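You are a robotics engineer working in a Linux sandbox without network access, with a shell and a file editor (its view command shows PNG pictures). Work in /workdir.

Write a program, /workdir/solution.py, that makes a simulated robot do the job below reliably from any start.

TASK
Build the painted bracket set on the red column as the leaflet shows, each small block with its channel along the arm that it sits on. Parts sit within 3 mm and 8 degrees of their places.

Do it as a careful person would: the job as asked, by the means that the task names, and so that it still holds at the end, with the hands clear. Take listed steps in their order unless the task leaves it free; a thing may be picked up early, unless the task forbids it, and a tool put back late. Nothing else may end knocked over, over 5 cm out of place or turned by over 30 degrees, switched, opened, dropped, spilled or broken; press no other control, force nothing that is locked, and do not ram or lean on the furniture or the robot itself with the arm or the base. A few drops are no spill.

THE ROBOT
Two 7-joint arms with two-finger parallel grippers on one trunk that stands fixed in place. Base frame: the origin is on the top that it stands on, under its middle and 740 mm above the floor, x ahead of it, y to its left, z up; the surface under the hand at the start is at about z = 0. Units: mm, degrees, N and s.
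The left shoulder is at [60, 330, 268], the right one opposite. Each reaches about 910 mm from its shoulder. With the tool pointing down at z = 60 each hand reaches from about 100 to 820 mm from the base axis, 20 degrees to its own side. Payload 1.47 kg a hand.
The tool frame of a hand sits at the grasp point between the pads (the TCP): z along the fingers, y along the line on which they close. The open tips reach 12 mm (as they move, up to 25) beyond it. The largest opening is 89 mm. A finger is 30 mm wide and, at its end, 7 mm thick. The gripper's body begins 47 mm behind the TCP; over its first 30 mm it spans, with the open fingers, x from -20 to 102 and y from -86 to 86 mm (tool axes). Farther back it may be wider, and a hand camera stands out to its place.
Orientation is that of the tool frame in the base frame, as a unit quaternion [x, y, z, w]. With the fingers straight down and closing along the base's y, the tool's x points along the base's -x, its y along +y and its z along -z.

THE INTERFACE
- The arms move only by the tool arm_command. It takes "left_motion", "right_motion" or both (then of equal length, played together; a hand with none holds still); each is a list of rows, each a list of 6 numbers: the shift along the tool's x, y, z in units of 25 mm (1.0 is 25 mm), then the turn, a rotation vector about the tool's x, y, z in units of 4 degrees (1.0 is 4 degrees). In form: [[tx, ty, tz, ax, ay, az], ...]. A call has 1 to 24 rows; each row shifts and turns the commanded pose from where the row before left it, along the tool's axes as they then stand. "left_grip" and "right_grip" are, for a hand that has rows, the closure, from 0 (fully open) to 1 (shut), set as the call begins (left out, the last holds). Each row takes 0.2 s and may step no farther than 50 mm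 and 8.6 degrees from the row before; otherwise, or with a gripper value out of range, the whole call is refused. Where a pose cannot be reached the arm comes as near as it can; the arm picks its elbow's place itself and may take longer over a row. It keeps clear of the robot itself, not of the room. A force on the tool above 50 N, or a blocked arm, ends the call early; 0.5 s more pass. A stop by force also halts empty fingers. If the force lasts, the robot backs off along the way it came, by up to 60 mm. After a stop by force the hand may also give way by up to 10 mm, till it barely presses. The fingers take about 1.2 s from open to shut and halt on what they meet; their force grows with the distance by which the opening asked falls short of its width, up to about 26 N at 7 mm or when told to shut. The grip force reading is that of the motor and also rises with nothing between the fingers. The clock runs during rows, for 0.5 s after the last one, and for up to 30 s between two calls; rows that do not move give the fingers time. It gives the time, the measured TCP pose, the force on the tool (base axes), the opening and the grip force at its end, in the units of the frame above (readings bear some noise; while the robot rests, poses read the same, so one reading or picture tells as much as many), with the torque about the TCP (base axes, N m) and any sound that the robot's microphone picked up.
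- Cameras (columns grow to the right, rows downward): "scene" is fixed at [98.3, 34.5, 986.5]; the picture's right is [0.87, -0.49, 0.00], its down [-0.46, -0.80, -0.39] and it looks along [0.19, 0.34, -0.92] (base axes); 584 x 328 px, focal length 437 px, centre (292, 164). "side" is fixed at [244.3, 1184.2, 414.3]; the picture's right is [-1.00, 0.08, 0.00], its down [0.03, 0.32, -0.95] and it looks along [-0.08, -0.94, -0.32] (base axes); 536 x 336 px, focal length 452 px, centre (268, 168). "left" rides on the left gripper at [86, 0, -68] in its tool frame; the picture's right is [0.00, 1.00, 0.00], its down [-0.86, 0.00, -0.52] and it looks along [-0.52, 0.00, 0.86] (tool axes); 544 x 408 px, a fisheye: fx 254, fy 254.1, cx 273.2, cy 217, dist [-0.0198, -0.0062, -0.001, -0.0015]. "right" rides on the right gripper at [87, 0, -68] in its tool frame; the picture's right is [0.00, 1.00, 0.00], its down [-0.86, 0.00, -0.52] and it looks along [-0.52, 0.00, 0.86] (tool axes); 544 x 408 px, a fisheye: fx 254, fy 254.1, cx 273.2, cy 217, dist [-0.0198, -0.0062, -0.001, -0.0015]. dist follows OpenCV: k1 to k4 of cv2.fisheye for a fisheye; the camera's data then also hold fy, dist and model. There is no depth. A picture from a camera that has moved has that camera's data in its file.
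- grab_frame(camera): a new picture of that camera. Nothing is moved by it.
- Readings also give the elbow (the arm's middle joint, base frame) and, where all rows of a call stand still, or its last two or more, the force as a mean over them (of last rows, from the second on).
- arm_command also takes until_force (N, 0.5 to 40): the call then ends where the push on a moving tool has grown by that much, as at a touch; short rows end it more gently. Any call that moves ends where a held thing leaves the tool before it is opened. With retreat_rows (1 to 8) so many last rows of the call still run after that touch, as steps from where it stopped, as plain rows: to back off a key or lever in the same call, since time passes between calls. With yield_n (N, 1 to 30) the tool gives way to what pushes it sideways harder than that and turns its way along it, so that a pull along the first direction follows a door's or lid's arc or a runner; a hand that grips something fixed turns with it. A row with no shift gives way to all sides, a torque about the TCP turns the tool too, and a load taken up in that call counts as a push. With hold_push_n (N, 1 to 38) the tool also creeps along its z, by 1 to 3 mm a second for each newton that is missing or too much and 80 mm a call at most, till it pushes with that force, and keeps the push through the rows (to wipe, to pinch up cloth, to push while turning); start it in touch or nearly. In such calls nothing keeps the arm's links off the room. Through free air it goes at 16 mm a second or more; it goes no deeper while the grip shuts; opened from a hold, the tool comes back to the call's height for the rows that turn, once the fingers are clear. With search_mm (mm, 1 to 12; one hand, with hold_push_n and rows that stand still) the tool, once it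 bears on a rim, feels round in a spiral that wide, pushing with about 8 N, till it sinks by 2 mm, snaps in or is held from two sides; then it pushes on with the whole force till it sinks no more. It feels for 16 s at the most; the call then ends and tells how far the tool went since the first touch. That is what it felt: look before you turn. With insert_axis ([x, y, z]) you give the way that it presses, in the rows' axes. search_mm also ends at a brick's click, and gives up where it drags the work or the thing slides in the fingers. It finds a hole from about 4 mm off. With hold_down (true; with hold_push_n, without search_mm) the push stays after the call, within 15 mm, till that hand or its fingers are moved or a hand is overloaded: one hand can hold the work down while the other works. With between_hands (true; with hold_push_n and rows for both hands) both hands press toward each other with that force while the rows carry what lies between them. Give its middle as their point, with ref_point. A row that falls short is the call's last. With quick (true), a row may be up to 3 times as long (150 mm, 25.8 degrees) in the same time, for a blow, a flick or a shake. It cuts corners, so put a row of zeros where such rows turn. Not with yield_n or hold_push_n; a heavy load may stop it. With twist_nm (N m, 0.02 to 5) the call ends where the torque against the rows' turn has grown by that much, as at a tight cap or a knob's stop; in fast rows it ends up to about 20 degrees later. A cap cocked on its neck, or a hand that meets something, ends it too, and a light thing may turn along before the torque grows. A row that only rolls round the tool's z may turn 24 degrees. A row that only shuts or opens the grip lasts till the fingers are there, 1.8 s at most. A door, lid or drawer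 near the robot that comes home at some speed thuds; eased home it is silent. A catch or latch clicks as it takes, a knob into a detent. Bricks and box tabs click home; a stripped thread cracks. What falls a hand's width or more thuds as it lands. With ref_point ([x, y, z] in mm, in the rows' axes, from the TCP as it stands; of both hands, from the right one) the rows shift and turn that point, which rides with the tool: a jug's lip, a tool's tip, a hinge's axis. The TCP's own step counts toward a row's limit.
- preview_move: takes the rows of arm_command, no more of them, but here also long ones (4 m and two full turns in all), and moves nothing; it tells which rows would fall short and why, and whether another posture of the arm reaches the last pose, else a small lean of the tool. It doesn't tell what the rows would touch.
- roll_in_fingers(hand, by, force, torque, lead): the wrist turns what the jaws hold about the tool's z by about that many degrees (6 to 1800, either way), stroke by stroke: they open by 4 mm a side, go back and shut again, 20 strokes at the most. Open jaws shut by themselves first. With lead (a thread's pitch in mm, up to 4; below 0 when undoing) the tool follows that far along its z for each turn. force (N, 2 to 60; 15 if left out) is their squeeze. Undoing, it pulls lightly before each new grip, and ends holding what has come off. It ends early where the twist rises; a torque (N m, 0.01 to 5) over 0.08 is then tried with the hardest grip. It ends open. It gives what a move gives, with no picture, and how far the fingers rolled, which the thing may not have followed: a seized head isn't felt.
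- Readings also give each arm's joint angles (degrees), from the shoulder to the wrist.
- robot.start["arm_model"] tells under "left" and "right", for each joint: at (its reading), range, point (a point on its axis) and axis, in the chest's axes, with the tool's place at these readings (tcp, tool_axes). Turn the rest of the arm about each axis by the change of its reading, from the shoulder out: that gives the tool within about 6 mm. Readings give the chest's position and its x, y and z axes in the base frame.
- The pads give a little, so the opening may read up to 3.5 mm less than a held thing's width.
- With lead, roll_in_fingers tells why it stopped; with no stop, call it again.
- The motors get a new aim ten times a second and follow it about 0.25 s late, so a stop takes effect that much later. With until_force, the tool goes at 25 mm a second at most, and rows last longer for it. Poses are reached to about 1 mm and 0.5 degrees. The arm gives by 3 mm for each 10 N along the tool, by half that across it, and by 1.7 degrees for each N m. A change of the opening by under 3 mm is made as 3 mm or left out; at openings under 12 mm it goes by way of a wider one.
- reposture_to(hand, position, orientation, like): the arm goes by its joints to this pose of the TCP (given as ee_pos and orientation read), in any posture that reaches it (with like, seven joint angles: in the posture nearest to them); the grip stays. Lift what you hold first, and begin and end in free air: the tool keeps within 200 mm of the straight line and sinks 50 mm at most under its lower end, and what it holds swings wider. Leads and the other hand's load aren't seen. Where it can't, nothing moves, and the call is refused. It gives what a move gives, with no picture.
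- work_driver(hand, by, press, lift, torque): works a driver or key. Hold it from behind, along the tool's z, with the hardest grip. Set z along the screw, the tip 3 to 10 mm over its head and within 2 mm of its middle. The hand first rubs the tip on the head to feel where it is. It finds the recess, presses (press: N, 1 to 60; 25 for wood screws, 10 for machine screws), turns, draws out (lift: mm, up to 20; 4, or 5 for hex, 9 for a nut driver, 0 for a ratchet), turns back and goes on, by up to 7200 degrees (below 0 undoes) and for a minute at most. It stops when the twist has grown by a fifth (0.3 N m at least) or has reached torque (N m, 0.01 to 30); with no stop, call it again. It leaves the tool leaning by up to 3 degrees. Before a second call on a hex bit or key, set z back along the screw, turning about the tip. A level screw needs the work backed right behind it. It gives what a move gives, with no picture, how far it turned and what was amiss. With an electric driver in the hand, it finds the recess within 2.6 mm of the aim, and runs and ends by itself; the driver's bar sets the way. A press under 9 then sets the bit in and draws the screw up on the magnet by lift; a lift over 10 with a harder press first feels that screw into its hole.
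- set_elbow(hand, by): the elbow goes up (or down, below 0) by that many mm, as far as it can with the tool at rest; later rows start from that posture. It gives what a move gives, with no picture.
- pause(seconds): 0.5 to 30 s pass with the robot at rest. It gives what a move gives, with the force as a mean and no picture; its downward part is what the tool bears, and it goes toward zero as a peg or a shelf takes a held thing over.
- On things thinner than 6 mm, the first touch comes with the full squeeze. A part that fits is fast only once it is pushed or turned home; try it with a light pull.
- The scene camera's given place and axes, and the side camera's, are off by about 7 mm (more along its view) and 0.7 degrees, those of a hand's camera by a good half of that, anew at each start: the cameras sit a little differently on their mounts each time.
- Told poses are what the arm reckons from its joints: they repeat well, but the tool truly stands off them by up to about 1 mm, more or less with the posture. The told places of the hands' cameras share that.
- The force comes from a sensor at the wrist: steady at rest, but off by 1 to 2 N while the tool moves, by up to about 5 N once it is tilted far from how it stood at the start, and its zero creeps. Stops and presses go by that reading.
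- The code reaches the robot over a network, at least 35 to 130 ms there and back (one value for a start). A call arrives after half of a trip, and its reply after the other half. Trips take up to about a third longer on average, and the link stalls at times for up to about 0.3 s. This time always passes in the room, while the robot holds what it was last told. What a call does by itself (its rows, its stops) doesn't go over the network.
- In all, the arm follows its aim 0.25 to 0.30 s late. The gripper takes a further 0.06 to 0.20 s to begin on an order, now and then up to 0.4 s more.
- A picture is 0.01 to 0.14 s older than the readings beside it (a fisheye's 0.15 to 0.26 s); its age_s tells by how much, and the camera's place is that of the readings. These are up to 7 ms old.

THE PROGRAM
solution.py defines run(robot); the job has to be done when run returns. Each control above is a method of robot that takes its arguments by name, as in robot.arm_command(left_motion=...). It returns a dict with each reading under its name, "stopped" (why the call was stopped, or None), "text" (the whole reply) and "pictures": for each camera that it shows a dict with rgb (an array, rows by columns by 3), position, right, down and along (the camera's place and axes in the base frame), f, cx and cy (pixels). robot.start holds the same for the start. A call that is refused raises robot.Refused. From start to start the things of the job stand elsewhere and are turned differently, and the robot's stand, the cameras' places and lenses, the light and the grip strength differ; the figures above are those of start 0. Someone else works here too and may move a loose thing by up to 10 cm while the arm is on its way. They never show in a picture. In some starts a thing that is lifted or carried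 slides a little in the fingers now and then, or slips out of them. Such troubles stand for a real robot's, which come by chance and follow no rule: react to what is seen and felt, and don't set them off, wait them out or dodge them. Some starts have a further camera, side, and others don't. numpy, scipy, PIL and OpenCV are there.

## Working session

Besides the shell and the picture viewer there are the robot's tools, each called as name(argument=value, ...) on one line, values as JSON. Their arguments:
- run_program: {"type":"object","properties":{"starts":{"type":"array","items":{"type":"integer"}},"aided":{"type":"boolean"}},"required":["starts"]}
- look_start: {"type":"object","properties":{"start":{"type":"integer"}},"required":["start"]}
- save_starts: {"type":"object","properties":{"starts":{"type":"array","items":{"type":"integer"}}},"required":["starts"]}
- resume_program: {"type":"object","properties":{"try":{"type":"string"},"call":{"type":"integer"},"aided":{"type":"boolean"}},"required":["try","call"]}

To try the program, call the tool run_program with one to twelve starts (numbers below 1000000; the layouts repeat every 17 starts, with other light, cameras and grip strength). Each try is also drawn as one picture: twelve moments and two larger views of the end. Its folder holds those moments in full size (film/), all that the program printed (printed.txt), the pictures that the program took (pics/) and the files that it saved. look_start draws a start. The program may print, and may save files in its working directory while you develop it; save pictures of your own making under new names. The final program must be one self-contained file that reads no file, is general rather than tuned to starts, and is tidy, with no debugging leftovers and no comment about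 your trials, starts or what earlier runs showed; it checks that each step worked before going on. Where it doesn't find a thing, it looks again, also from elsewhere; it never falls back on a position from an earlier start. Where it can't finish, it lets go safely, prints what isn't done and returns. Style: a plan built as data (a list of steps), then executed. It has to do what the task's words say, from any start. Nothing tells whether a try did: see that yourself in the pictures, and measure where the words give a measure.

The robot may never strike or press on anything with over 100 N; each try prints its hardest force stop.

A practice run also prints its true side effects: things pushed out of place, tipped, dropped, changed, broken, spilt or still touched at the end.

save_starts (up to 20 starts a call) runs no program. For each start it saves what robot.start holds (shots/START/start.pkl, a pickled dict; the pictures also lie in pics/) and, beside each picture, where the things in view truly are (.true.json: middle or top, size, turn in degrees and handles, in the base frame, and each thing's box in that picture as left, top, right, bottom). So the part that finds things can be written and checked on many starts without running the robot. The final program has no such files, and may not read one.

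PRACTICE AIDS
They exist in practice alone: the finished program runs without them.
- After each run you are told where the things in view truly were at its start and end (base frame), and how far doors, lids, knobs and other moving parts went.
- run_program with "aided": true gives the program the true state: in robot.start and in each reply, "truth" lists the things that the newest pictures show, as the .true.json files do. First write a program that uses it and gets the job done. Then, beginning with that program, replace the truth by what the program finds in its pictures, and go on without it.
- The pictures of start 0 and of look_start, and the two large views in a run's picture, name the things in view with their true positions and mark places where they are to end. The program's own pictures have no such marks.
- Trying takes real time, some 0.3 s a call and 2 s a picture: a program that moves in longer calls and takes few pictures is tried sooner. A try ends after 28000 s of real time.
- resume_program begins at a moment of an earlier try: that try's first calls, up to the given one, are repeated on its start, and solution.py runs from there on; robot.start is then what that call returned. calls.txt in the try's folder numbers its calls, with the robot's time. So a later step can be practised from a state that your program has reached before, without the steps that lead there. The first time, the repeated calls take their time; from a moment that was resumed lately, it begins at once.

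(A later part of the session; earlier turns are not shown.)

run_program(starts=[309,343,360,377], aided=true)

```text
start 309: the simulator could not run this start; take another

start 343: the program ran to its end; ended at 1242 s after 919 calls; force stops 0; side effects: none; picture: runs/037_start343/film.png
truly, at the start (base frame, mm): column plinth middle [408.0, -78.0, 69.0], turned -168.0 degrees; large cap block middle [254.0, 19.0, 18.0], turned 57.0 degrees; short green arm middle [164.0, 179.0, 17.0], turned 106.0 degrees; short blue arm middle [418.0, 179.0, 17.0], turned 73.0 degrees; small block middle [155.0, 69.0, 11.0], turned -111.0 degrees; small block middle [304.0, -340.0, 11.0], turned -169.0 degrees; small block middle [262.0, -82.0, 11.0], turned 110.0 degrees; small block middle [245.0, -173.0, 11.0], turned -59.0 degrees; long green arm middle [271.0, 210.0, 23.0], turned 74.0 degrees; long blue arm middle [353.0, 203.0, 23.0], turned -89.0 degrees; small block middle [203.0, -73.0, 11.0], turned 39.0 degrees; small block middle [339.0, -247.0, 11.0], turned 64.0 degrees; small block middle [107.0, -11.0, 11.0], turned 145.0 degrees; small block middle [444.0, -235.0, 11.0], turned 19.0 degrees; leaflet middle [612.0, 1.0, 133.0], turned -90.0 degrees; marble slab middle [338.0, -485.0, 89.0], turned -90.0 degrees
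truly, at the end (base frame, mm): column plinth middle [408.0, -78.0, 69.0], turned -168.0 degrees; large cap block middle [408.0, -78.0, 143.0], turned 12.0 degrees; short green arm middle [408.0, -78.0, 163.0], turned 102.0 degrees; short blue arm middle [408.0, -78.0, 163.0], turned 12.0 degrees; small block middle [319.0, -96.0, 221.0], turned -168.0 degrees; small block middle [425.0, -166.0, 221.0], turned -79.0 degrees; small block middle [397.0, -29.0, 183.0], turned 102.0 degrees; small block middle [456.0, -68.0, 183.0], turned -168.0 degrees; long green arm middle [407.0, -78.0, 195.0], turned 102.0 degrees; long blue arm middle [407.0, -78.0, 195.0], turned 12.0 degrees; small block middle [389.0, 10.0, 221.0], turned 102.0 degrees; small block middle [358.0, -88.0, 183.0], turned -168.0 degrees; small block middle [495.0, -60.0, 222.0], turned 12.0 degrees; small block middle [417.0, -127.0, 183.0], turned -78.0 degrees; carved bracket middle [244.0, -545.0, 46.0], turned -180.0 degrees; carved bracket middle [244.0, -505.0, 46.0], turned -180.0 degrees
50.3] None
866 > arm_command {'left_motion': 3}
   < 1168.1 [484.2, -62.0, 254.4] [-1.5, 0.2, 0.6] 30.1 [47.0, 11.4, 2.8, 103.3, -25.7, 56.4, -105.8] R [88.6, -659.4, 350.3] None
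867 > arm_command {'left_motion': 4}
   < 1169.5 [484.1, -62.0, 254.5] [-1.5, 0.4, 0.7] 30.1 [47.0, 11.4, 2.8, 103.3, -25.7, 56.4, -105.8] R [88.6, -659.4, 350.3] None
868 > arm_command {'left_motion': 2, 'until_force': 6}
   < 1170.6 [484.1, -62.4, 252.1] [-1.4, 0.2, 0.6] 30.1 [47.0, 11.5, 2.8, 103.5, -25.8, 56.1, -105.6] R [88.6, -659.4, 350.3] None
869 > arm_command {'left_motion': 4}
   < 1172.0 [484.1, -62.5, 252.3] [-1.4, 0.2, 0.7] 30.1 [47.0, 11.5, 2.8, 103.5, -25.8, 56.1, -105.6] R [88.6, -659.4, 350.3] None
870 > arm_command {'left_motion': 4}
   < 1173.5 [484.3, -62.4, 250.6] [-1.4, 0.2, 0.9] 30.1 [47.0, 11.6, 2.8, 103.7, -25.9, 55.8, -105.5] R [88.6, -659.4, 350.3] None
871 > arm_command {'left_motion': 4}
   < 1174.9 [484.3, -62.3, 249.3] [-1.3, 0.2, 1.1] 30.1 [47.0, 11.7, 2.8, 103.8, -26.0, 55.7, -105.4] R [88.6, -659.4, 350.3] None
872 > arm_command {'left_motion': 4}
   < 1176.3 [483.8, -61.9, 247.2] [-0.1, 0.7, 1.4] 30.1 [47.0, 11.6, 2.8, 104.1, -26.2, 55.4, -105.1] R [88.6, -659.4, 350.3] None
873 > arm_command {'left_motion': 4}
   < 1177.8 [484.1, -62.0, 246.3] [-0.2, 0.6, 1.1] 30.1 [47.0, 11.7, 2.8, 104.2, -26.2, 55.2, -105.1] R [88.6, -659.4, 350.3] None
874 > arm_command {'left_motion': 4}
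   < 1179.2 [484.3, -61.9, 244.7] [-0.6, 0.4, 1.3] 30.1 [46.9, 11.8, 2.8, 104.3, -26.3, 55.0, -105.0] R [88.6, -659.4, 350.3] None
875 > arm_command {'left_motion': 4}
   < 1180.7 [484.5, -61.8, 244.1] [-0.2, 0.6, 2.2] 30.1 [46.9, 11.8, 2.8, 104.4, -26.4, 54.8, -104.9] R [88.6, -659.4, 350.3] None
876 > arm_command {'left_motion': 4}
   < 1182.1 [484.6, -61.8, 243.3] [0.5, 0.7, 3.9] 30.1 [46.9, 11.8, 2.8, 104.6, -26.5, 54.6, -104.8] R [88.6, -659.4, 350.3] None
877 > arm_command {'left_motion': 1}
   < 1183.0 [484.4, -62.0, 243.4] [1.0, 1.2, 3.6] 30.1 [47.0, 11.9, 2.8, 104.5, -26.6, 54.7, -104.7] R [88.6, -659.4, 350.3] None
878 > arm_command {'left_motion': 1, 'left_grip': 0.550561797752809}
879 > arm_command {'left_motion': 3}
880 > arm_command {'left_motion': 3}
881 > arm_command {'left_motion': 1}
882 > arm_command {'left_motion': 3}
883 > arm_command {'left_motion': 1}
884 > grab_frame {'camera': 'left'}
885 > arm_command {'left_motion': 3}
886 > arm_command {'left_motion': 1}
887 > grab_frame {'camera': 'left'}
The bracket set is built.
calls 920 pictures 105 cpu 118

start 360: the simulator could not run this start; take another

start 377: the program ran to its end; ended at 1199 s after 914 calls; force stops 0; side effects: none; picture: runs/037_start377/film.png
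truly, at the start (base frame, mm): column plinth middle [408.0, -78.0, 69.0], turned -168.0 degrees; large cap block middle [254.0, 18.0, 18.0], turned 57.0 degrees; short green arm middle [164.0, 179.0, 17.0], turned 106.0 degrees; short blue arm middle [418.0, 178.0, 17.0], turned 73.0 degrees; small block middle [155.0, 69.0, 11.0], turned -111.0 degrees; small block middle [303.0, -340.0, 11.0], turned -169.0 degrees; small block middle [262.0, -82.0, 11.0], turned 110.0 degrees; small block middle [245.0, -173.0, 11.0], turned -59.0 degrees; long green arm middle [271.0, 210.0, 23.0], turned 74.0 degrees; long blue arm middle [353.0, 203.0, 23.0], turned -89.0 degrees; small block middle [203.0, -73.0, 11.0], turned 39.0 degrees; small block middle [339.0, -247.0, 11.0], turned 64.0 degrees; small block middle [107.0, -11.0, 11.0], turned 145.0 degrees; small block middle [444.0, -235.0, 11.0], turned 19.0 degrees; leaflet middle [612.0, 0.0, 133.0], turned -90.0 degrees; marble slab middle [338.0, -485.0, 89.0], turned -90.0 degrees
truly, at the end (base frame, mm): column plinth middle [408.0, -78.0, 69.0], turned -168.0 degrees; large cap block middle [408.0, -78.0, 143.0], turned 12.0 degrees; short green arm middle [408.0, -78.0, 163.0], turned 102.0 degrees; short blue arm middle [408.0, -78.0, 163.0], turned 12.0 degrees; small block middle [320.0, -96.0, 221.0], turned -168.0 degrees; small block middle [427.0, -165.0, 221.0], turned -78.0 degrees; small block middle [398.0, -29.0, 183.0], turned 102.0 degrees; small block middle [457.0, -68.0, 183.0], turned -168.0 degrees; long green arm middle [408.0, -77.0, 195.0], turned 102.0 degrees; long blue arm middle [408.0, -78.0, 195.0], turned -168.0 degrees; small block middle [390.0, 11.0, 221.0], turned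 102.0 degrees; small block middle [359.0, -88.0, 183.0], turned -168.0 degrees; small block middle [496.0, -60.0, 221.0], turned 11.0 degrees; small block middle [418.0, -127.0, 183.0], turned -78.0 degrees; carved bracket middle [244.0, -545.0, 46.0], turned 180.0 degrees; carved bracket middle [244.0, -505.0, 46.0], turned 180.0 degrees
9.7] None
806 > arm_command {'left_motion': 3}
   < 1053.1 [485.1, -63.0, 254.7] [0.4, -0.2, 0.1] 30.0 [49.3, 11.2, 0.7, 103.9, -27.0, 55.5, -105.1] R [89.1, -658.9, 349.7] None
807 > arm_command {'left_motion': 4}
   < 1054.5 [485.1, -63.0, 254.9] [0.3, -0.2, 0.1] 30.0 [49.3, 11.2, 0.7, 103.9, -27.0, 55.5, -105.1] R [89.1, -658.9, 349.7] None
808 > arm_command {'left_motion': 2, 'until_force': 6}
   < 1055.5 [485.3, -63.4, 252.7] [0.4, -0.1, -0.1] 30.0 [49.3, 11.3, 0.7, 104.1, -27.1, 55.2, -104.9] R [89.1, -658.9, 349.7] None
809 > arm_command {'left_motion': 4}
   < 1056.9 [485.4, -63.4, 252.8] [0.4, 0.0, 0.1] 30.0 [49.3, 11.3, 0.7, 104.1, -27.1, 55.2, -104.9] R [89.1, -658.9, 349.7] None
810 > arm_command {'left_motion': 4}
   < 1058.2 [485.1, -62.9, 250.9] [0.6, -0.1, 0.0] 30.0 [49.3, 11.4, 0.7, 104.3, -27.1, 54.9, -104.8] R [89.1, -658.9, 349.7] None
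811 > arm_command {'left_motion': 4}
   < 1059.6 [485.4, -63.0, 250.0] [0.5, -0.1, 0.5] 30.0 [49.2, 11.4, 0.7, 104.4, -27.2, 54.8, -104.7] R [89.1, -658.9, 349.7] None
812 > arm_command {'left_motion': 4}
   < 1061.0 [485.8, -63.2, 248.7] [1.1, -0.1, 1.3] 30.0 [49.2, 11.5, 0.6, 104.5, -27.3, 54.6, -104.6] R [89.1, -658.9, 349.7] None
813 > arm_command {'left_motion': 4}
   < 1062.4 [485.5, -63.2, 246.7] [0.4, -0.2, 0.3] 30.0 [49.2, 11.6, 0.7, 104.6, -27.3, 54.3, -104.5] R [89.1, -658.9, 349.7] None
814 > arm_command {'left_motion': 4}
   < 1063.8 [485.6, -63.1, 245.7] [0.3, -0.2, 0.1] 30.0 [49.2, 11.7, 0.7, 104.7, -27.4, 54.2, -104.4] R [89.1, -658.9, 349.7] None
815 > arm_command {'left_motion': 4}
   < 1065.2 [485.6, -62.3, 243.9] [0.5, -0.4, 1.1] 30.0 [49.1, 11.6, 0.6, 105.1, -27.5, 53.9, -104.3] R [89.1, -658.9, 349.7] None
816 > arm_command {'left_motion': 4}
   < 1066.6 [486.1, -62.3, 243.1] [1.5, -0.3, 2.7] 30.0 [49.1, 11.7, 0.6, 105.2, -27.6, 53.7, -104.2] R [89.1, -658.9, 349.7] None
817 > arm_command {'left_motion': 1}
   < 1067.4 [485.2, -62.7, 243.5] [1.9, 0.0, 2.1] 30.0 [49.2, 11.6, 0.6, 105.2, -27.6, 53.8, -104.2] R [89.1, -658.9, 349.7] None
818 > arm_command {'left_motion': 1, 'left_grip': 0.550561797752809}
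819 > arm_command {'left_motion': 2}
820 > arm_command {'left_motion': 3}
821 > arm_command {'left_motion': 1}
822 > arm_command {'left_motion': 3}
823 > arm_command {'left_motion': 1}
824 > grab_frame {'camera': 'left'}
825 > arm_command {'left_motion': 3}
826 > arm_command {'left_motion': 1}
827 > grab_frame {'camera': 'left'}
The bracket set is built.
calls 915 pictures 108 cpu 116
```

```bash
cd /workdir && cp dev/final_033.py solution.py; for s in 309 360; do echo == $s; ls runs/037_start$s; tail -14 runs/037_start$s/printed.txt | cut -c1-250; [ -f runs/037_start$s/notes.txt ] && tail -4 runs/037_start$s/notes.txt | cut -c1-250; done; for s in 343 377; do echo == $s; grep -A12 "left_grip': 1.0" runs/037_start$s/printed.txt | cut -c1-250; done
```

```text
== 309
notes.txt
pics
printed.txt
solution.py
846 > arm_command {'left_motion': 3}
847 > arm_command {'left_motion': 1}
848 > grab_frame {'camera': 'left'}
849 > arm_command {'left_motion': 3}
850 > arm_command {'left_motion': 1}
851 > grab_frame {'camera': 'left'}
852 > arm_command {'left_motion': 1}
853 > arm_command {'left_motion': 8, 'until_force': 10}
854 > arm_command {'left_motion': 1, 'left_grip': 1.0}
855 > arm_command {'left_motion': 2}
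   < 1135.8 [114.2, -17.6, 41.1] [0.6, 0.7, -0.7] 30.0 [66.4, 9.4, 8.3, 139.5, 15.3, 47.9, 27.7] R [88.7, -659.1, 350.7] None
856 > arm_command {'left_motion': 3}
   < 1137.0 [124.6, -24.7, 75.2] [0.8, 0.3, -0.6] 30.0 [65.4, 6.0, 7.8, 136.5, 14.1, 54.4, 28.2] R [88.7, -659.1, 350.7] None
857 > arm_command {'left_motion': 2}
[834 t1105]   truth [[small bl [391.00 10.00 221.00] -79.00 0] [small bl [359.00 -88.00 183.00] -168.00 0] [small bl [418.00 -127.00 183.00] -79.00 0]]
[834 t1105] ===== upper block 4 left 8.00 False [106.21 -12.98   0.32] [351.68 -81.3   32.11   0.05  20.01  46.93]
[851 t1130] confirm small block 0.95 [ 1.22  0.53  0.11 -0.    0.02 -0.9 ]
[854 t1135] gripped 30.00 [-0.45 -0.39  0.89  0.01  0.    0.16]
== 360
notes.txt
pics
printed.txt
solution.py
940 > arm_command {'left_motion': 3}
941 > arm_command {'left_motion': 1}
942 > grab_frame {'camera': 'left'}
943 > arm_command {'left_motion': 3}
944 > arm_command {'left_motion': 1}
945 > grab_frame {'camera': 'left'}
946 > arm_command {'left_motion': 1}
947 > arm_command {'left_motion': 7, 'until_force': 10}
948 > arm_command {'left_motion': 1, 'left_grip': 1.0}
949 > arm_command {'left_motion': 2}
   < 1255.9 [113.7, -17.0, 41.0] [-1.8, -0.1, 1.5] 30.1 [66.5, 9.3, 8.1, 139.7, 15.8, 47.7, 27.9] R [89.4, -658.4, 350.0] None
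950 > arm_command {'left_motion': 3}
   < 1257.1 [124.5, -24.0, 76.3] [-1.9, -0.6, 1.4] 30.1 [65.5, 5.6, 7.6, 136.7, 14.5, 54.4, 28.6] R [89.4, -658.4, 350.0] None
951 > arm_command {'left_motion': 2}
[928 t1224]   truth [[small bl [391.00 11.00 221.00] -79.00 0] [small bl [360.00 -88.00 183.00] -168.00 0] [small bl [419.00 -127.00 183.00] -79.00 0]]
[928 t1224] ===== upper block 4 left 8.00 False [105.63 -11.69   0.36] [350.59 -81.35  32.14   0.05  20.02  46.67]
[945 t1251] confirm small block 0.89 [ 1.45 -0.19  0.29 -0.   -0.    0.32]
[948 t1255] gripped 30.10 [-0.17 -0.37  0.77 -0.11  0.01  0.01]
== 343
789 > arm_command {'left_motion': 1, 'left_grip': 1.0}
790 > arm_command {'left_motion': 2}
   < 1062.8 [115.8, -17.6, 41.2] [-1.0, 0.1, -0.3] 30.1 [68.3, 12.3, 4.6, 135.7, 17.6, 53.3, 25.0] R [88.6, -659.4, 350.3] None
791 > arm_command {'left_motion': 3}
   < 1064.0 [129.3, -26.6, 74.5] [-1.1, 0.3, -0.3] 30.1 [67.1, 9.6, 4.0, 132.1, 16.0, 59.6, 25.7] R [88.6, -659.4, 350.3] None
792 > arm_command {'left_motion': 6}
   < 1066.1 [129.0, -25.8, 311.9] [-1.0, 0.4, -0.4] 30.1 [64.0, -6.2, 5.1, 109.3, 14.2, 97.6, 33.5] R [88.6, -659.3, 350.3] None
793 > reposture_to {'hand': 'left', 'position': [261.821, -76.216, 311.828], 'orientation': [-0.616, 0.758, 0.136, 0.167], 'like': [70.817, 13.142, 0.0, 86.092, -12.786, 102.178, -31.329]}
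   < 1068.2 [261.5, -77.1, 311.7] [-1.3, 0.1, 0.1] 30.1 [68.4, 13.4, 2.8, 85.7, -13.3, 102.5, -30.9] R [88.6, -659.4, 350.3] None
794 > reposture_to {'hand': 'left', 'position': [423.86, -74.914, 311.828], 'orientation': [-0.096, 0.972, 0.021, 0.214], 'like': [56.777, 4.386, 0.0, 102.837, -25.366, 65.238, -102.741]}
   < 1070.5 [423.9, -75.0, 312.1] [-1.4, 0.3, 0.7] 30.1 [54.8, 4.5, 2.1, 102.6, -25.5, 65.5, -102.9] R [88.7, -659.3, 350.3] None
795 > arm_command {'left_motion': 3}
   < 1071.7 [485.9, -62.5, 276.5] [-1.6, 0.2, 0.8] 30.1 [50.4, 10.5, -0.4, 101.2, -25.4, 58.6, -107.3] R [88.6, -659.3, 350.3] None
== 377
792 > arm_command {'left_motion': 1, 'left_grip': 1.0}
793 > arm_command {'left_motion': 2}
   < 1032.4 [115.3, -18.3, 41.0] [0.5, -0.2, 0.5] 30.0 [68.7, 12.6, 4.2, 135.3, 17.8, 53.7, 24.6] R [89.1, -658.9, 349.7] None
794 > arm_command {'left_motion': 3}
   < 1033.5 [128.4, -27.2, 74.1] [0.2, -0.1, 0.1] 30.0 [67.6, 9.9, 3.6, 131.8, 16.1, 59.9, 25.5] R [89.1, -658.9, 349.7] None
795 > arm_command {'left_motion': 6}
   < 1035.6 [128.4, -25.9, 311.1] [0.3, -0.1, 0.0] 30.0 [64.4, -6.0, 4.7, 109.3, 14.3, 97.8, 33.3] R [89.1, -658.8, 349.7] None
796 > reposture_to {'hand': 'left', 'position': [261.769, -77.198, 310.911], 'orientation': [-0.615, 0.758, 0.137, 0.168], 'like': [70.882, 13.441, 0.0, 85.824, -12.844, 102.276, -31.291]}
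   < 1037.6 [262.0, -77.2, 311.4] [0.3, 0.0, 0.2] 30.0 [68.4, 13.4, 2.9, 85.9, -13.5, 102.3, -30.9] R [89.1, -658.9, 349.7] None
797 > reposture_to {'hand': 'left', 'position': [423.741, -76.223, 310.911], 'orientation': [-0.097, 0.971, 0.021, 0.216], 'like': [56.937, 4.603, 0.0, 102.749, -25.682, 65.195, -102.304]}
   < 1039.8 [423.5, -76.1, 310.7] [0.1, -0.3, -0.3] 30.0 [54.8, 4.5, 2.2, 102.9, -25.9, 65.2, -102.2] R [89.2, -658.9, 349.7] None
798 > arm_command {'left_motion': 3}
   < 1041.0 [486.0, -63.4, 276.2] [0.2, -0.2, 0.0] 30.0 [50.3, 10.6, -0.2, 101.3, -25.8, 58.3, -106.7] R [89.1, -658.9, 349.7] None
```

```bash
cd /workdir; cat src/d_scene.py; cat dev/plan.py dev/t.py
```

```text
# ---------------------------------------------------------------- planning

# A grip: the tool's pose in the part's frame, the part's width between the pads, the opening to take it with,
# and the pose in which it can set the part down.
Grip = namedtuple('Grip', 'hold width opening cost rest')
Choice = namedtuple('Choice', 'cost part arm grip direct')
Push = namedtuple('Push', 'cost arm start end')

# For each shape: its width between the pads, and (offset toward the camera, height of the tips, cost).
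FINGER_PLACES = {
    CAP: (56, [(0, 10, 0)]),
    BLOCK: (30, [(0, 3.3, 0)]),
    SHORT_GREEN: (18, [(0, 16.5, 0), (28, 16.5, 1), (-28, 16.5, 1), (46, 8, 2), (-46, 8, 2)]),
    SHORT_BLUE: (18, [(28, 16.5, 0), (-28, 16.5, 0), (46, 8, 1.5), (-46, 8, 1.5)]),
    LONG_GREEN: (18, [(0, 14, 0), (28, 23, 1), (60, 18, 3), (-60, 18, 3)]),
    LONG_BLUE: (18, [(28, 23, 0), (60, 18, 3), (-60, 18, 3)]),
}
TILTS = (0, -12, 12, -20, 20, -25, 25, -30, 30, -35, 35, 45)
OPEN_TO_TAKE, OPEN_TO_LEAVE = 20, 10
RELAY_COST = 6
BETWEEN_PADS = np.array([1, 0, 1, 0, 1, 0])


@lru_cache
def upright_grips(shape):
    """The ways to hold a part from above."""
    width, places = FINGER_PLACES[shape]
    ways = []
    for (along, height, cost), yaw, tilt in itertools.product(places, range(0, 360, 90 if width > 20 else 180), TILTS):
        rise = 15.5 * math.sin(math.radians(abs(tilt)))
        hold = turn(z=yaw) @ shift(-along, 0, height + rise) @ backed(FINGERS_DOWN @ turn(y=tilt), finger_reach(width))
        if height + 2 * rise < shape.high[2] + 5:
            ways.append(Grip(hold, width, width + OPEN_TO_TAKE, cost + abs(tilt) / 10, np.eye(4)))
    return ways


@lru_cache
def all_round_grips(shape):
    """The ways to hold a part from any side. The nearer to upright one can set it down, the cheaper it is."""
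    if shape.colour == 'gold':
        tilts = range(-180, 180, 15)
        pinches = [(shift(z=0.7 * shape.high[2]) @ turn(z=yaw), FINGER_PLACES[shape][0]) for yaw in range(0, 360, 90)]
    else:
        tilts, (near, far) = (0, -20, 20, 35), (25, 42) if shape.high[0] < 80 else (56, 60)
        pinches = [(shift(end * along, 0, shape.high[2] - 19.5) @ turn(x=roll) @ turn(z=yaw), width)
                   for roll, width, along in ((0, 18, far), (90, 26, near), (-90, 26, near), (180, 18, near))
                   for end in (-1, 1) for yaw in (0, 180)]
    ways = []
    for (pinch, width), tilt, depth, room in itertools.product(pinches, tilts, (5, 0), (OPEN_TO_TAKE, OPEN_TO_LEAVE)):
        hold = pinch @ backed(FINGERS_DOWN @ turn(y=tilt), finger_reach(width) - depth)
        rest = turn(*rotation_of(FINGERS_DOWN @ turn(y=np.clip(tilt, -30, 45)) @ inverse(hold)))
        rest = turn(z=-yaw_of(rest)) @ rest
        cost = lean_of(rest) / 10 + (5 - depth) / 4 + (OPEN_TO_TAKE - room) / 6
        ways.append(Grip(hold, width, width + room, cost, raised(rest, -Part(shape, rest).foot)))
    return ways


def grips(part):
    """The ways to take a part as it lies, cheapest first."""
    if part.standing:
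        ways = upright_grips(part.shape)
    else:
        slants = [(grip, 180 - lean_of(part.pose @ grip.hold)) for grip in all_round_grips(part.shape)]
        ways = [grip._replace(cost=grip.cost + slant / 25) for grip, slant in slants if slant < 62]
    return sorted(ways, key=lambda grip: grip.cost)


def alike(shape, pose):
    """The poses in which the shape looks the same as in this one."""
    return [pose @ turn(z=yaw) for yaw in range(0, 360, shape.period)]


class Scene:
    """What is known of the table, and which ways the arms can take over it."""

    def __init__(self, arms):
        self.arms, self.room = arms, Room()
        self.loose, self.built, self.foreseen = [], {}, []
        self.outline = None
        self.failures = []
        self.shoulders = [arm.chain.shoulder for arm in arms]
        self.stands = np.vstack([POST[:6], *(beads(63, 6, top * (1, 1, 0), top) for top in self.shoulders)])

    @property
    def parts(self):
        return self.loose + list(self.built.values())

    @property
    def column(self):
        return self.built['column']

    def besides(self, part):
        return [other for other in self.parts if other is not part]

    def neighbours(self, parts, reach):
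        """The loose parts within that reach of one of these, nearest first."""
        gaps = {other: min((other.gap(place(part.pose, part.shape.points)) for part in parts if part is not other),
                           default=math.inf) for other in self.loose}
        return sorted((other for other in gaps if gaps[other] < reach), key=gaps.get)

    def other(self, arm):
        return self.arms[arm is self.arms[0]]

    def load(self, arm):
        return next((part for part in self.loose if part.holder is arm), None)

    @contextmanager
    def foreseeing(self, shape):
        """Counts all as built that comes before the last part of that shape. Gives that part's place."""
        last = max(i for i, step in enumerate(PLAN) if step.shape is shape)
        self.foreseen = [Part(step.shape, self.column.pose @ step.place)
                         for step in PLAN[:last] if step.name not in self.built]
        try:
            yield self.column.pose @ PLAN[last].place
        finally:
            self.foreseen = []

    def map_room(self, views):
        """Notes the room that the views show to be free, and the stretch of table that the kit lies on."""
        self.room.carve(views, self.parts, self.stands)
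        corners = [place(part.pose, part.shape.corners) for part in self.parts]
        self.outline = ConvexHull(np.vstack(corners + self.shoulders)[:, :2])

    def clearance(self, balls, spared=()):
        """How near the balls come to the table, its far edge or a part."""
        gap = (np.minimum(balls[:, 2], FAR_EDGE - balls[:, 0]) - balls[:, 3]).min()
        for part in self.parts + self.foreseen:
            if part.holder is None and part not in spared:
                close = balls[norm(balls[:, :3] - part.middle) < part.shape.radius + balls[:, 3] + 12]
                if len(close):
                    gap = min(gap, part.gap(close[:, :3], close[:, 3]))
        return gap

    def risk(self, arm, joints, opening, spared=(), load=None, margin=0.0):
        """Infinite where the arm would touch the robot or a part; else it grows near them and near the unseen."""
        if joints is None:
            return math.inf
        tool, near, far = arm.chain.links(joints)
        fingers, body = (carried(tool, balls) for balls in gripper_balls(round(opening)))
        outer = np.r_[fingers, body]
        if load:
            fingers = np.r_[fingers, as_balls(place(tool @ load.pose, load.shape.points[::8]))]
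        moving = np.r_[fingers, body, far]
        to_robot = min(gap_between(outer, near) - 28, gap_between(np.r_[fingers, body], near) - 10,
                       gap_between(moving, POST) - 14, gap_between(moving, self.other(arm).space))
        moving[:, 3] += margin + np.r_[np.full(len(fingers), 0.3), np.full(len(body) + len(far), 2.0)]
        halves = np.split(moving, [len(fingers)])
        to_fingers, to_body = (self.clearance(balls, spared) for balls in halves)
        if min(to_robot, to_fingers, to_body) < 0:
            return math.inf
        nearness = max(0, 2 - to_fingers) * 1.5 + (max(0, 12 - to_body) / 5) ** 2 + (max(0, 18 - to_robot) / 9) ** 2
        unseen = sum(max(0, 5 - self.room.gap(balls)) / 5 for balls in halves)
        strain = max(0, 20 - arm.chain.margin(joints)) / 30 + max(0, 65 - joints[3]) / 15 + max(0, 25 - joints[5]) / 8
        return nearness + unseen + strain

    def passing_risk(self, arm, pose, margin):
        """The risk of the pose for the hand as it is, with its load."""
        return self.risk(arm, arm.chain.posture(pose), arm.opening, (), self.load(arm), margin)

    def work_risk(self, arm, pose, opening, spared=()):
        """The risk of coming to the pose along the fingers."""
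        risk = 0
        for distance in (0, 22, 45):
            if risk < math.inf:
                risk = max(risk, self.risk(arm, arm.chain.posture(backed(pose, distance)), opening, spared))
        return risk

    def best_hold(self, arm, poses, grip, spared=()):
        """Of these poses of a held part, the one that is safest to set it down in, with its risk."""
        return min(((self.work_risk(arm, pose @ grip.hold, grip.width + OPEN_TO_LEAVE, spared), pose)
                    for pose in poses), key=lambda entry: entry[0])

    def mistrust(self, pose):
        """The added cost of a pose of the tool at which something has gone wrong before."""
        return sum(5 for failed in self.failures if norm(difference(pose, failed)) < 12)

    def choose(self, candidates, goal, limit=math.inf):
        """Which part to take, with which arm and how, to bring it to the goal, if any, or at least nearer."""
        best = Choice(limit, None, None, None, False)
        for rank, part in enumerate(candidates):
            ways = upright_grips(part.shape) if part in self.built.values() else grips(part)
            for grip, arm in itertools.product(ways, self.arms):
                pose = part.pose @ grip.hold
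                cost = grip.cost + 8 * rank + self.mistrust(pose)
                if cost < best.cost:
                    cost += self.work_risk(arm, pose, grip.opening, [part])
                if cost < best.cost:
                    onward = RELAY_COST
                    if goal is not None:
                        onward = grip.cost + self.best_hold(arm, alike(part.shape, goal), grip, [part])[0]
                    cost += min(onward, RELAY_COST)
                    if cost < best.cost:
                        cost += self.way_up(arm, backed(pose, 45), 300, grip.opening, None)[0]
                    if cost < best.cost:
                        best = Choice(cost, part, arm, grip, onward < RELAY_COST)
        return best if best.part else None

    def meeting(self, giver, grip):
        """Where and how the other hand can take the held part by a grip that is a quarter turn nearer to upright."""
        taker, shape = self.other(giver), self.load(giver).shape
        best = Choice(math.inf, None, taker, None, False)
        for second in all_round_grips(shape):
            first_axis, second_axis = grip.hold[:3, 2], second.hold[:3, 2]
            if (abs(lean_of(grip.rest) - lean_of(second.rest) - 90) > 10 or grip.hold[0, 3] * second.hold[0, 3] > 0
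                    or second.cost > lean_of(second.rest) / 10):
                continue
            level = turn(x=180 + math.degrees(math.atan2(*(first_axis + second_axis)[1:])))
            for z, x, y, yaw in itertools.product((150, 330), (300, 400, 500), (0, -120, 120), range(0, 360, 30)):
                pose, risk = shift(x, y, z) @ turn(z=yaw) @ level, z / 300
                if risk >= best.cost or (pose @ grip.hold)[1, 2] * giver.side > -0.4:
                    continue
                joints = giver.chain.posture(pose @ grip.hold)
                risk += self.risk(giver, joints, grip.width, (), self.load(giver), 20) + self.mistrust(pose @ grip.hold)
                if risk < best.cost:
                    with giver.staying(joints):
                        risk += self.work_risk(taker, pose @ second.hold, second.opening)
                if risk < best.cost:
                    best = Choice(risk, Part(shape, pose), taker, second, False)
        if not best.part:
            raise Trouble(f'the hands cannot meet to turn the {shape.name}')
        return best

    def is_clear(self, points, margin):
        """Whether the points lie about on the kit's stretch of table, with that margin to everything."""
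        balls, sides = as_balls(points), self.outline.equations
        outside = points[:, :2] @ sides[:, :2].T + sides[:, 2]
        return (outside.max() < 50 - 2 * margin and outside.mean(0).max() < -10
                and self.room.gap(balls) > margin - 5 and gap_between(balls, POST) > 30
                and all(part.gap(points) > margin for part in self.parts if part.holder is None))

    def clearing(self, arm, grip, goal):
        """A free place on the table to set the held part down, from which it can be taken to the goal."""
        shape = self.load(arm).shape
        low, high = self.outline.min_bound, self.outline.max_bound
        grid = np.array(list(itertools.product(*(np.arange(a, b, 25) for a, b in zip(low, high)), [0])))
        grid = grid[np.argsort(norm(grid - arm.pose[:3, 3]))]
        for limit, margin in ((1.5, 25), (RELAY_COST, 25), (RELAY_COST, 12), (math.inf, 12), (math.inf, 4)):
            for middle, yaw in itertools.product(grid, range(0, 360, 45 if margin > 20 else 30)):
                upright = shift(*middle) @ turn(z=yaw)
                rest = upright @ grip.rest
                if (self.is_clear(place(rest, shape.points[::8]), margin)
                        and self.best_hold(arm, [raised(rest, 5)], grip)[0] < limit
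                        and (limit == math.inf or self.choose([Part(shape, upright)], goal, limit))):
                    return rest
        raise Trouble(f'there is no free place for the {shape.name}')

    def push_ways(self, part):
        """The bearings and distances that bring the part over the table, past all else, to where it has room."""
        def gaps(points):
            return np.array([self.room.depth_at(points).min(), gap_between(as_balls(points), self.stands) - 40,
                             *(other.gap(points) for other in self.besides(part))])

        points = place(part.pose, part.shape.points[::4])
        least = gaps(points).clip(max=0) - 1
        for bearing in range(0, 360, 15):
            for distance in range(5, 190, 5):
                moved = gaps(points + turn(z=bearing)[:3, 0] * distance)
                if any(moved < least):
                    break
                if moved.min() > 25 and distance >= 40:
                    yield bearing, distance
                    break

    def push_for(self, part):
        """How shut fingers can push the part to where it has room; None if they cannot."""
        best = Push(math.inf, None, None, None)
        leans = [(0, 0), *itertools.product((20, 35), range(0, 360, 90))]
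        for bearing, distance in self.push_ways(part):
            frame = shift(*part.middle[:2]) @ turn(z=bearing)
            points = place(inverse(frame) @ part.pose, part.shape.points)
            back = points[np.abs(points[:, 1]) < 16, 0].min() - 22
            for arm, yaw, (lean, side) in itertools.product(self.arms, range(0, 360, 90), leans):
                tip = shift(back, 0, max(0, part.foot) + 4 + lean / 4) @ turn(*turn(z=side)[:3, 0] * lean) @ turn(z=yaw)
                start, end = (frame @ shift(along) @ tip @ backed(FINGERS_DOWN, finger_reach(0))
                              for along in (0, distance + 12))
                cost = distance / 50 + lean / 20 + self.mistrust(start)
                if cost < best.cost:
                    cost += self.work_risk(arm, start, 0)
                if cost < best.cost:
                    cost += max(self.work_risk(arm, end, 0, [part]),
                                *(self.risk(arm, arm.chain.posture(pose), 0, [part]) for pose in line(start, end, 15)))
                if cost < best.cost:
                    best = Push(cost, arm, start, end)
        return best if best.arm else None

    def way_out(self, arm):
        """The pose high over the table to which the gripper has most room from where it is."""
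        balls, rise = np.vstack(gripper_balls(round(arm.opening))), max(20, 380 - arm.aim[2, 3])
        tops = [shift(*arm.aim[:2, 2] * -slant, rise) @ arm.aim for slant in (0, 100, 200)]
        gaps = [min(20, *(self.clearance(carried(pose, balls)) for pose in line(arm.aim, top, 20))) for top in tops]
        return tops[np.argmax(gaps)]

    def way_up(self, arm, pose, height, opening, load):
        """The safest pose at that height that a straight way joins with this one, with its risk."""
        chain, best = arm.chain, (math.inf, None)
        above = raised(pose, height - pose[2, 3])
        distance, bearing = chain.polar(pose)[:2]
        outward = turn(z=bearing)[:3, 0] * (np.clip(distance, 280, 560) - distance)
        slant = pose[:3, 2] * (-150, -150, 0)
        offsets = [(0, 0, 0), outward, slant, (70, 0, 0), (150, 0, 0), (100, 120, 0), (100, -120, 0), (-100, 0, 0)]
        for extra, offset in enumerate(offsets):
            via = shift(*offset) @ above
            risk = 0.05 * extra + self.risk(arm, chain.posture(via), opening, (), load, 18)
            for count, step in enumerate(line(pose, via, 15)[1:-1]):
                if risk < best[0]:
                    joints = chain.posture(step)
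                    passing = self.risk(arm, joints, opening, (), load, min(6, 2 * count))
                    if passing == math.inf:
                        passing = 8 + self.risk(arm, joints, opening, (), load)
                    risk = max(risk, 0.3 * passing)
            if risk < best[0]:
                best = (risk, via)
        return best

    def route(self, arm, goal, opening, load=None):
        """The poses on a clear way to the goal, no higher than need be: up, and round the shoulder. None if none."""
        chain, best = arm.chain, (math.inf, None)
        lowest = max(125, arm.aim[2, 3], goal[2, 3])
        for height in np.arange(lowest, max(lowest, 380) + 1, 35):
            detour = (height - lowest) / 200
            if detour >= best[0]:
                break
            risks, ends = zip(*(self.way_up(arm, end, height, opening, load) for end in (arm.aim, goal)))
            if max(risks) + detour >= best[0]:
                continue
            first, last = (chain.polar(end) for end in ends)
            count = math.ceil(max(2, abs(last[0] - first[0]) / 220, abs(last[1] - first[1]) / 60))
            for bulge in (0, 70, 140, -70):
                vias = [chain.from_polar(first + (last - first) * share + (bulge * (0 < share < 1), 0, 0, 0, 0, 0))
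                        for share in np.linspace(0, 1, count + 1)]
                risk = detour + abs(bulge) / 500 + max(*risks, self.swing_risk(arm, vias, opening, load))
                if risk < best[0]:
                    best = (risk, vias)
                if risk < detour + max(risks) + 0.1:
                    break
        return best[1]

    def swing_risk(self, arm, vias, opening, load):
        """The risk of going through the poses joint by joint."""
        postures, risk = [arm.chain.posture(via) for via in vias], 0
        if any(joints is None for joints in postures):
            return math.inf
        for first, last in zip(postures, postures[1:]):
            change = last - first
            for share in np.linspace(0, 1, 2 + int(np.abs(change).max() / 15 + np.abs(change[:4]).max() / 4)):
                if risk < math.inf:
                    risk = max(risk, self.risk(arm, first + change * share, opening, (), load, 18))
        return risk
exec(open('/workdir/dev/lay.py').read().split("if __name__")[0])
import time,sys,os
os.chdir('/workdir')
def setup(s):
    st=pickle.load(open(f'shots/{s}/start.pkl','rb')); rd=dict(st)
    arms=[Arm(None,n,rd) for n in ('left','right')]; S=Scene(arms); P=truthparts(things(s))
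    S.room.depth=S.room.depth*0+500.
    col=[p for p in P if p.shape is COLUMN][0]; S.built['column']=col; S.loose=[p for p in P if p is not col]
    col.pose=nearest(alike(COLUMN,col.pose),shift(*col.pose[:3,3])@ACROSS)
    S.outline=ConvexHull(np.vstack([place(p.pose,p.shape.corners)[:,:2] for p in P]+[a.chain.shoulder[:2] for a in arms]))
    for a in arms: a.aim=a.rest
    return S,arms,col
def simulate(S,col,steps,quiet=4):
    out=[]
    for step in steps:
        for part in [p for p in S.loose if not hasattr(p,'mv')]:
            with S.foreseeing(part.shape) as goal: later=S.choose([part],goal)
            part.mv=1
            if True:
                c=S.choose([part],goal,later.cost-5.5 if later else math.inf)
                if c:
                    A=c.arm; S.other(A).aim=S.other(A).rest; g=part.pose@c.grip.hold; S.route(A,backed(g,40),c.grip.width+20); A.aim=backed(g,45); part.mv=1
                    part.pose=inverse(c.grip.hold); part.holder=A
                    with S.foreseeing(part.shape):
                        to=S.clearing(A,c.grip,goal)
                    S.route(A,raised(backed(to@c.grip.hold,30),15),c.grip.width,part)
                    part.pose=to; part.holder=None; A.aim=backed(to@c.grip.hold,45); out.append(f'ASIDE({part.shape.name[:7]} {A.name[0]}{c.cost:.1f} {later and round(later.cost)} {to[:2,3].round()})')
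        goal=col.pose@step.place
        for k in range(5):
            c=S.choose(sorted([p for p in S.loose if p.shape is step.shape],key=lambda p:norm(p.middle[:2]-col.middle[:2])),goal)
            if not c: out.append(step.name+':NONE'); return out
            A=c.arm; S.other(A).aim=S.other(A).rest; g=c.part.pose@c.grip.hold; txt=f'{step.name[:7]}{step.name[-2:]}:{A.name[0]}{c.cost:.1f}'; loud=c.cost>quiet
            try:
                v=S.route(A,backed(g,40),c.grip.width+20); A.aim=backed(g,45)
                c.part.pose=inverse(c.grip.hold); c.part.holder=A
                if c.direct: to=S.best_hold(A,alike(step.shape,goal),c.grip)[1]
                else: to=S.clearing(A,c.grip,goal); txt+='R'
                v=S.route(A,raised(to@c.grip.hold,60),c.grip.width,c.part)
            except Trouble as e: txt+=' '+str(e)+str((c.part.holder is not None,g[:3,3].round(),A.chain.polar(g).round(),A.chain.polar(A.aim).round())); to=goal; loud=True
            if loud: out.append(txt)
            c.part.pose=to; c.part.holder=None; A.aim=backed(to@c.grip.hold,45)
            if c.direct: S.loose.remove(c.part); S.built[step.name]=c.part; break
    return out
if __name__=='__main__':
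  for s in range(int(sys.argv[1]),17,2):
    S,arms,col=setup(s); t0=time.time(); out=simulate(S,col,PLAN); print(s,round(time.time()-t0),' '.join(out),flush=True)
import glob, pickle, numpy as np
np.set_printoptions(precision=2,suppress=True,linewidth=170)
for _f in sorted(glob.glob('/workdir/src/*.py')): exec(compile(open(_f).read(),_f,'exec'))
from PIL import Image
def note(*a): pass
class FakeArm:
    def __init__(s,name): s.name=name; s.mount=np.zeros(6)
def rdpose(rd,h):
    T=np.eye(4); T[:3,:3]=Rotation.from_quat(rd[h+'_orientation']).as_matrix(); T[:3,3]=rd[h+'_ee_pos']; return T
def mkview(pic,rd,arm):
    arm.pose=rdpose(rd,arm.name); arm.opening=rd[arm.name+'_grip_width']; return View(pic,arm)
def draw(v,parts,S=4,crop=None,gain=1.6):
    im=cv2.resize(np.clip(v.rgb*gain,0,255).astype(np.uint8),None,fx=S,fy=S,interpolation=cv2.INTER_CUBIC); U=[]
    for p in parts:
        t=Trace(v,p,parts); u=(v.project(place(v.pose_of(p),t.points))+.5)*S-.5; U.append(u)
        for a in u: cv2.circle(im,(int(round(a[0])),int(round(a[1]))),1 if S>2 else 0,(255,0,255),-1)
    if crop:
        U=np.vstack(U); c=(U.min(0)+U.max(0))/2; r=(U.max(0)-U.min(0)).max()/2+25
        im=cv2.resize(cv2.getRectSubPix(im,(int(2*r),int(2*r)),tuple(c)),(crop,crop),interpolation=cv2.INTER_AREA)
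    return im[::-1,::-1] if v.arm else im
def mont(ims,n=3,name='/workdir/v/a.png'):
    h=max(i.shape[0] for i in ims); w=max(i.shape[1] for i in ims)
    W=np.zeros((h*((len(ims)+n-1)//n),w*min(n,len(ims)),3),np.uint8)
    for j,i in enumerate(ims): W[(j//n)*h:(j//n)*h+i.shape[0],(j%n)*w:(j%n)*w+i.shape[1]]=i
    Image.fromarray(W).save(name)
BYNAME={'column plinth':COLUMN,'large cap block':CAP,'small block':BLOCK,'short green arm':SHORT_GREEN,'short blue arm':SHORT_BLUE,'long green arm':LONG_GREEN,'long blue arm':LONG_BLUE}
def truthparts(T): return [Part(BYNAME[t['name']],shift(*t['centre'][:2],0)@turn(z=t['yaw'])) for t in T if t['name'] in BYNAME]
def loadviews(run):
    C,N=pickle.load(open(f'/workdir/runs/{run}/log.pkl','rb')); rd={}; AR={n:FakeArm(n) for n in ('left','right')}; V=[]; T={}
    for i,(n,k,r) in enumerate(C):
        rd.update(r)
        for t in r.get('truth',[]) or []: T[(t['name'],tuple(np.round(np.array(t['centre'])/8)))]=t
        if n=='grab_frame':
            c=k['camera']; v=mkview(r['pictures'][c],rd,AR[c]) if c in AR else View(r['pictures'][c]); v.call=i; v.rd=dict(rd); V.append(v)
    return V,C,N,list(T.values())
SURV=[f'013_start{s}' for s in (17,18,19,20,21,22,24,26,28,31,32,33)]
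SH={s.name:s for s in BYNAME.values()}
def loadrun(run):
    V,C,N,T=loadviews(run); return {v.call:v for v in V},C,N
def state(N,V,call,tag=None):
    """parts and mounts as of the first note at or after the call"""
    n=[x for x in N if x[0]-1>=call and (tag is None or x[1]==tag)][0]; AR={v.arm.name:v.arm for v in V.values() if v.arm}
    for k,m in zip(('left','right'),n[2]):
        if k in AR: AR[k].mount=m.copy()
    return [Part(SH[a],b.copy(),AR[h] if h else None) for a,b,h in n[3]]
def show(v,p,P,S=5,crop=560,gain=1.6):
    t=Trace(v,p,P); t.search(1.5); im=cv2.resize(np.clip(v.rgb*gain,0,255).astype(np.uint8),None,fx=S,fy=S,interpolation=cv2.INTER_CUBIC)
    U=(v.project(place(v.pose_of(p),t.points))+.5)*S-.5
    for u,c,o,w in zip(U,t.clear,t.offsets,t.share): cv2.circle(im,(int(round(u[0])),int(round(u[1]))),1,(255,0,0) if c<=.2 else (0,255,255) if abs(o)>=.8 else (255,255,255),-1)
    c=(U.min(0)+U.max(0))/2; r=(U.max(0)-U.min(0)).max()/2+6*S
    return cv2.resize(cv2.getRectSubPix(im,(int(2*r),int(2*r)),tuple(c)),(crop,crop),interpolation=cv2.INTER_AREA)[::-1,::-1]
def rescene(run,call):
    """a Scout with the state of a logged run at that call"""
    V,C,N=loadrun(run); rd={}
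    for n,k,r in C[:call+1]: rd.update(r)
    class R: start=rd
    B=Builder(R); S=B.scene; AR={a.name:a for a in B.arms}
    def fill(n):
        P=[Part(SH[a],b.copy(),AR[h] if h else None) for a,b,h in n[3]]; k=len(n[4])
        S.loose=P[:-k]; S.built=dict(zip(n[4],P[-k:]))
        for a,m in zip(B.arms,n[2]): a.mount=m.copy()
    for v in V.values(): v.arm=AR[v.arm.name] if v.arm else None
    n0=[n for n in N if n[1]=='prepare'][0]; fill(n0); S.map_room([v for c,v in V.items() if c<=n0[0]])
    fill([x for x in N if x[0]-1>=call][0])
    return B,S,V,C,N
```

```bash
cd /workdir && sed -n 1,95p src/c_arm.py
```

```text
# ---------------------------------------------------------------- the arms

class Trouble(Exception):
    """A step did not go as planned."""


class Chain:
    """An arm's kinematics, from the model that the robot tells."""

    def __init__(self, model, chest):
        self.at, self.limits = np.array(model['at']), np.array(model['range'])
        self.points = place(chest, model['point'])
        self.axes = np.array(model['axis']) @ chest[:3, :3].T
        self.axes /= norm(self.axes)[:, None]
        self.tool = shift(*place(chest, model['tcp']))
        self.tool[:3, :3] = Rotation.from_matrix(chest[:3, :3] @ np.array(model['tool_axes']).T).as_matrix()
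        self.shoulder = self.points[0]
        self.sense = np.sign(self.axes[0, 2])

    def frames(self, joints):
        """The tool's pose, and a point on each joint's axis with that axis."""
        moved, points, axes = np.eye(4), np.empty((7, 3)), np.empty((7, 3))
        for i, (point, axis) in enumerate(zip(self.points, self.axes)):
            points[i], axes[i] = moved[:3, :3] @ point + moved[:3, 3], moved[:3, :3] @ axis
            swing = turn(*axis * (joints[i] - self.at[i]))
            swing[:3, 3] = point - swing[:3, :3] @ point
            moved = moved @ swing
        return moved @ self.tool, points, axes

    def solve(self, pose, joints, locked=()):
        """The joint angles nearest to the given ones that reach the pose, or None."""
        joints, free = np.array(joints, float), [i for i in range(7) if i not in locked]
        for _ in range(25):
            tool, points, axes = self.frames(joints)
            error = difference(pose, tool) * (1, 1, 1, 4, 4, 4)
            if norm(error) < 0.5:
                return joints
            slopes = np.c_[np.radians(np.cross(axes, tool[:3, 3] - points)), 4 * axes][free].T
            step = slopes.T @ np.linalg.solve(slopes @ slopes.T + 1e-3 * np.eye(6), error)
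            joints[free] += step / max(1, np.abs(step).max() / 20)
        return None

    def margin(self, joints):
        """How far the joint nearest to an end of its range is from it."""
        return np.minimum(joints - self.limits[:, 0], self.limits[:, 1] - joints).min()

    def links(self, joints):
        """The tool's pose, and balls (x, y, z, radius) that fill the arm's near and far half."""
        tool, points, axes = self.frames(joints)
        shoulder, top, elbow, wrist, flange = points[[1, 2, 3, 5, 6]]
        at_shoulder, at_elbow, at_wrist = axes[[1, 3, 5]] * self.sense
        upper, fore = (top - shoulder) / 293, axes[4] * self.sense
        near = [beads(53, 1, shoulder * (1, 1, 0.15), shoulder * (1, 1, 0.22)),
                beads(43, 6, shoulder * (1, 1, 0.35), shoulder),
                beads(47, 3, shoulder, shoulder + 78 * at_shoulder, shoulder + 78 * at_shoulder + 110 * upper,
                      shoulder + 120 * upper),
                beads(48, 4, shoulder + 160 * upper, top)]
        far = [beads(48, 3, elbow, elbow - 75 * at_elbow, wrist - 280 * fore - 70 * at_elbow, wrist - 270 * fore),
               beads(46, 3, wrist - 230 * fore, wrist - 160 * fore),
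               beads(38, 3, wrist - 140 * fore, wrist - 80 * fore - 60 * at_wrist, wrist - 60 * at_wrist),
               beads(42, 3, wrist + 15 * at_wrist, flange - 110 * tool[:3, 2], flange)]
        return tool, np.vstack(near), np.vstack(far)

    def polar(self, pose):
        """Distance and bearing from the shoulder, height, lean (2) and roll: 0 with the camera outward."""
        x, y = pose[:2, 3] - self.shoulder[:2]
        bearing = math.degrees(math.atan2(y, x))
        axis = np.array([pose[2, 1], -pose[2, 0]])
        lean = axis / (norm(axis) + 1e-12) * math.degrees(math.atan2(norm(axis), -pose[2, 2]))
        level = turn(z=-bearing) @ pose @ turn(*lean)
        roll = math.degrees(math.atan2(level[1, 0], level[0, 0]))
        return np.array([math.hypot(x, y), bearing, pose[2, 3], *lean, roll])

    def from_polar(self, values):
        distance, bearing, height, lean_x, lean_y, roll = values
        return (shift(*self.shoulder[:2], height) @ turn(z=bearing) @ shift(distance)
                @ turn(z=roll + 180) @ FINGERS_DOWN @ turn(-lean_x, -lean_y))

    def posture(self, pose):
        """The joint angles, elbow up, for the pose; None where they do not reach it."""
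        distance, bearing, _, _, _, roll = self.polar(pose)
        home = np.array([bearing * self.sense, 0, 0, 125, 0, 55, -roll * self.sense])
        joints = self.solve(pose, home, locked=(2,)) if distance < 850 else None
        return joints if joints is not None and self.margin(joints) > 2 and joints[3] > 35 and joints[5] > 8 else None


def line(start, goal, step=40):
    """A straight way in rows that the arm takes."""
    change = difference(goal, start)
    count = max(1, math.ceil(norm(change[:3]) / step), math.ceil(norm(change[3:]) / 8))
    return [nudged(start, change * (i + 1) / count) for i in range(count)]
```

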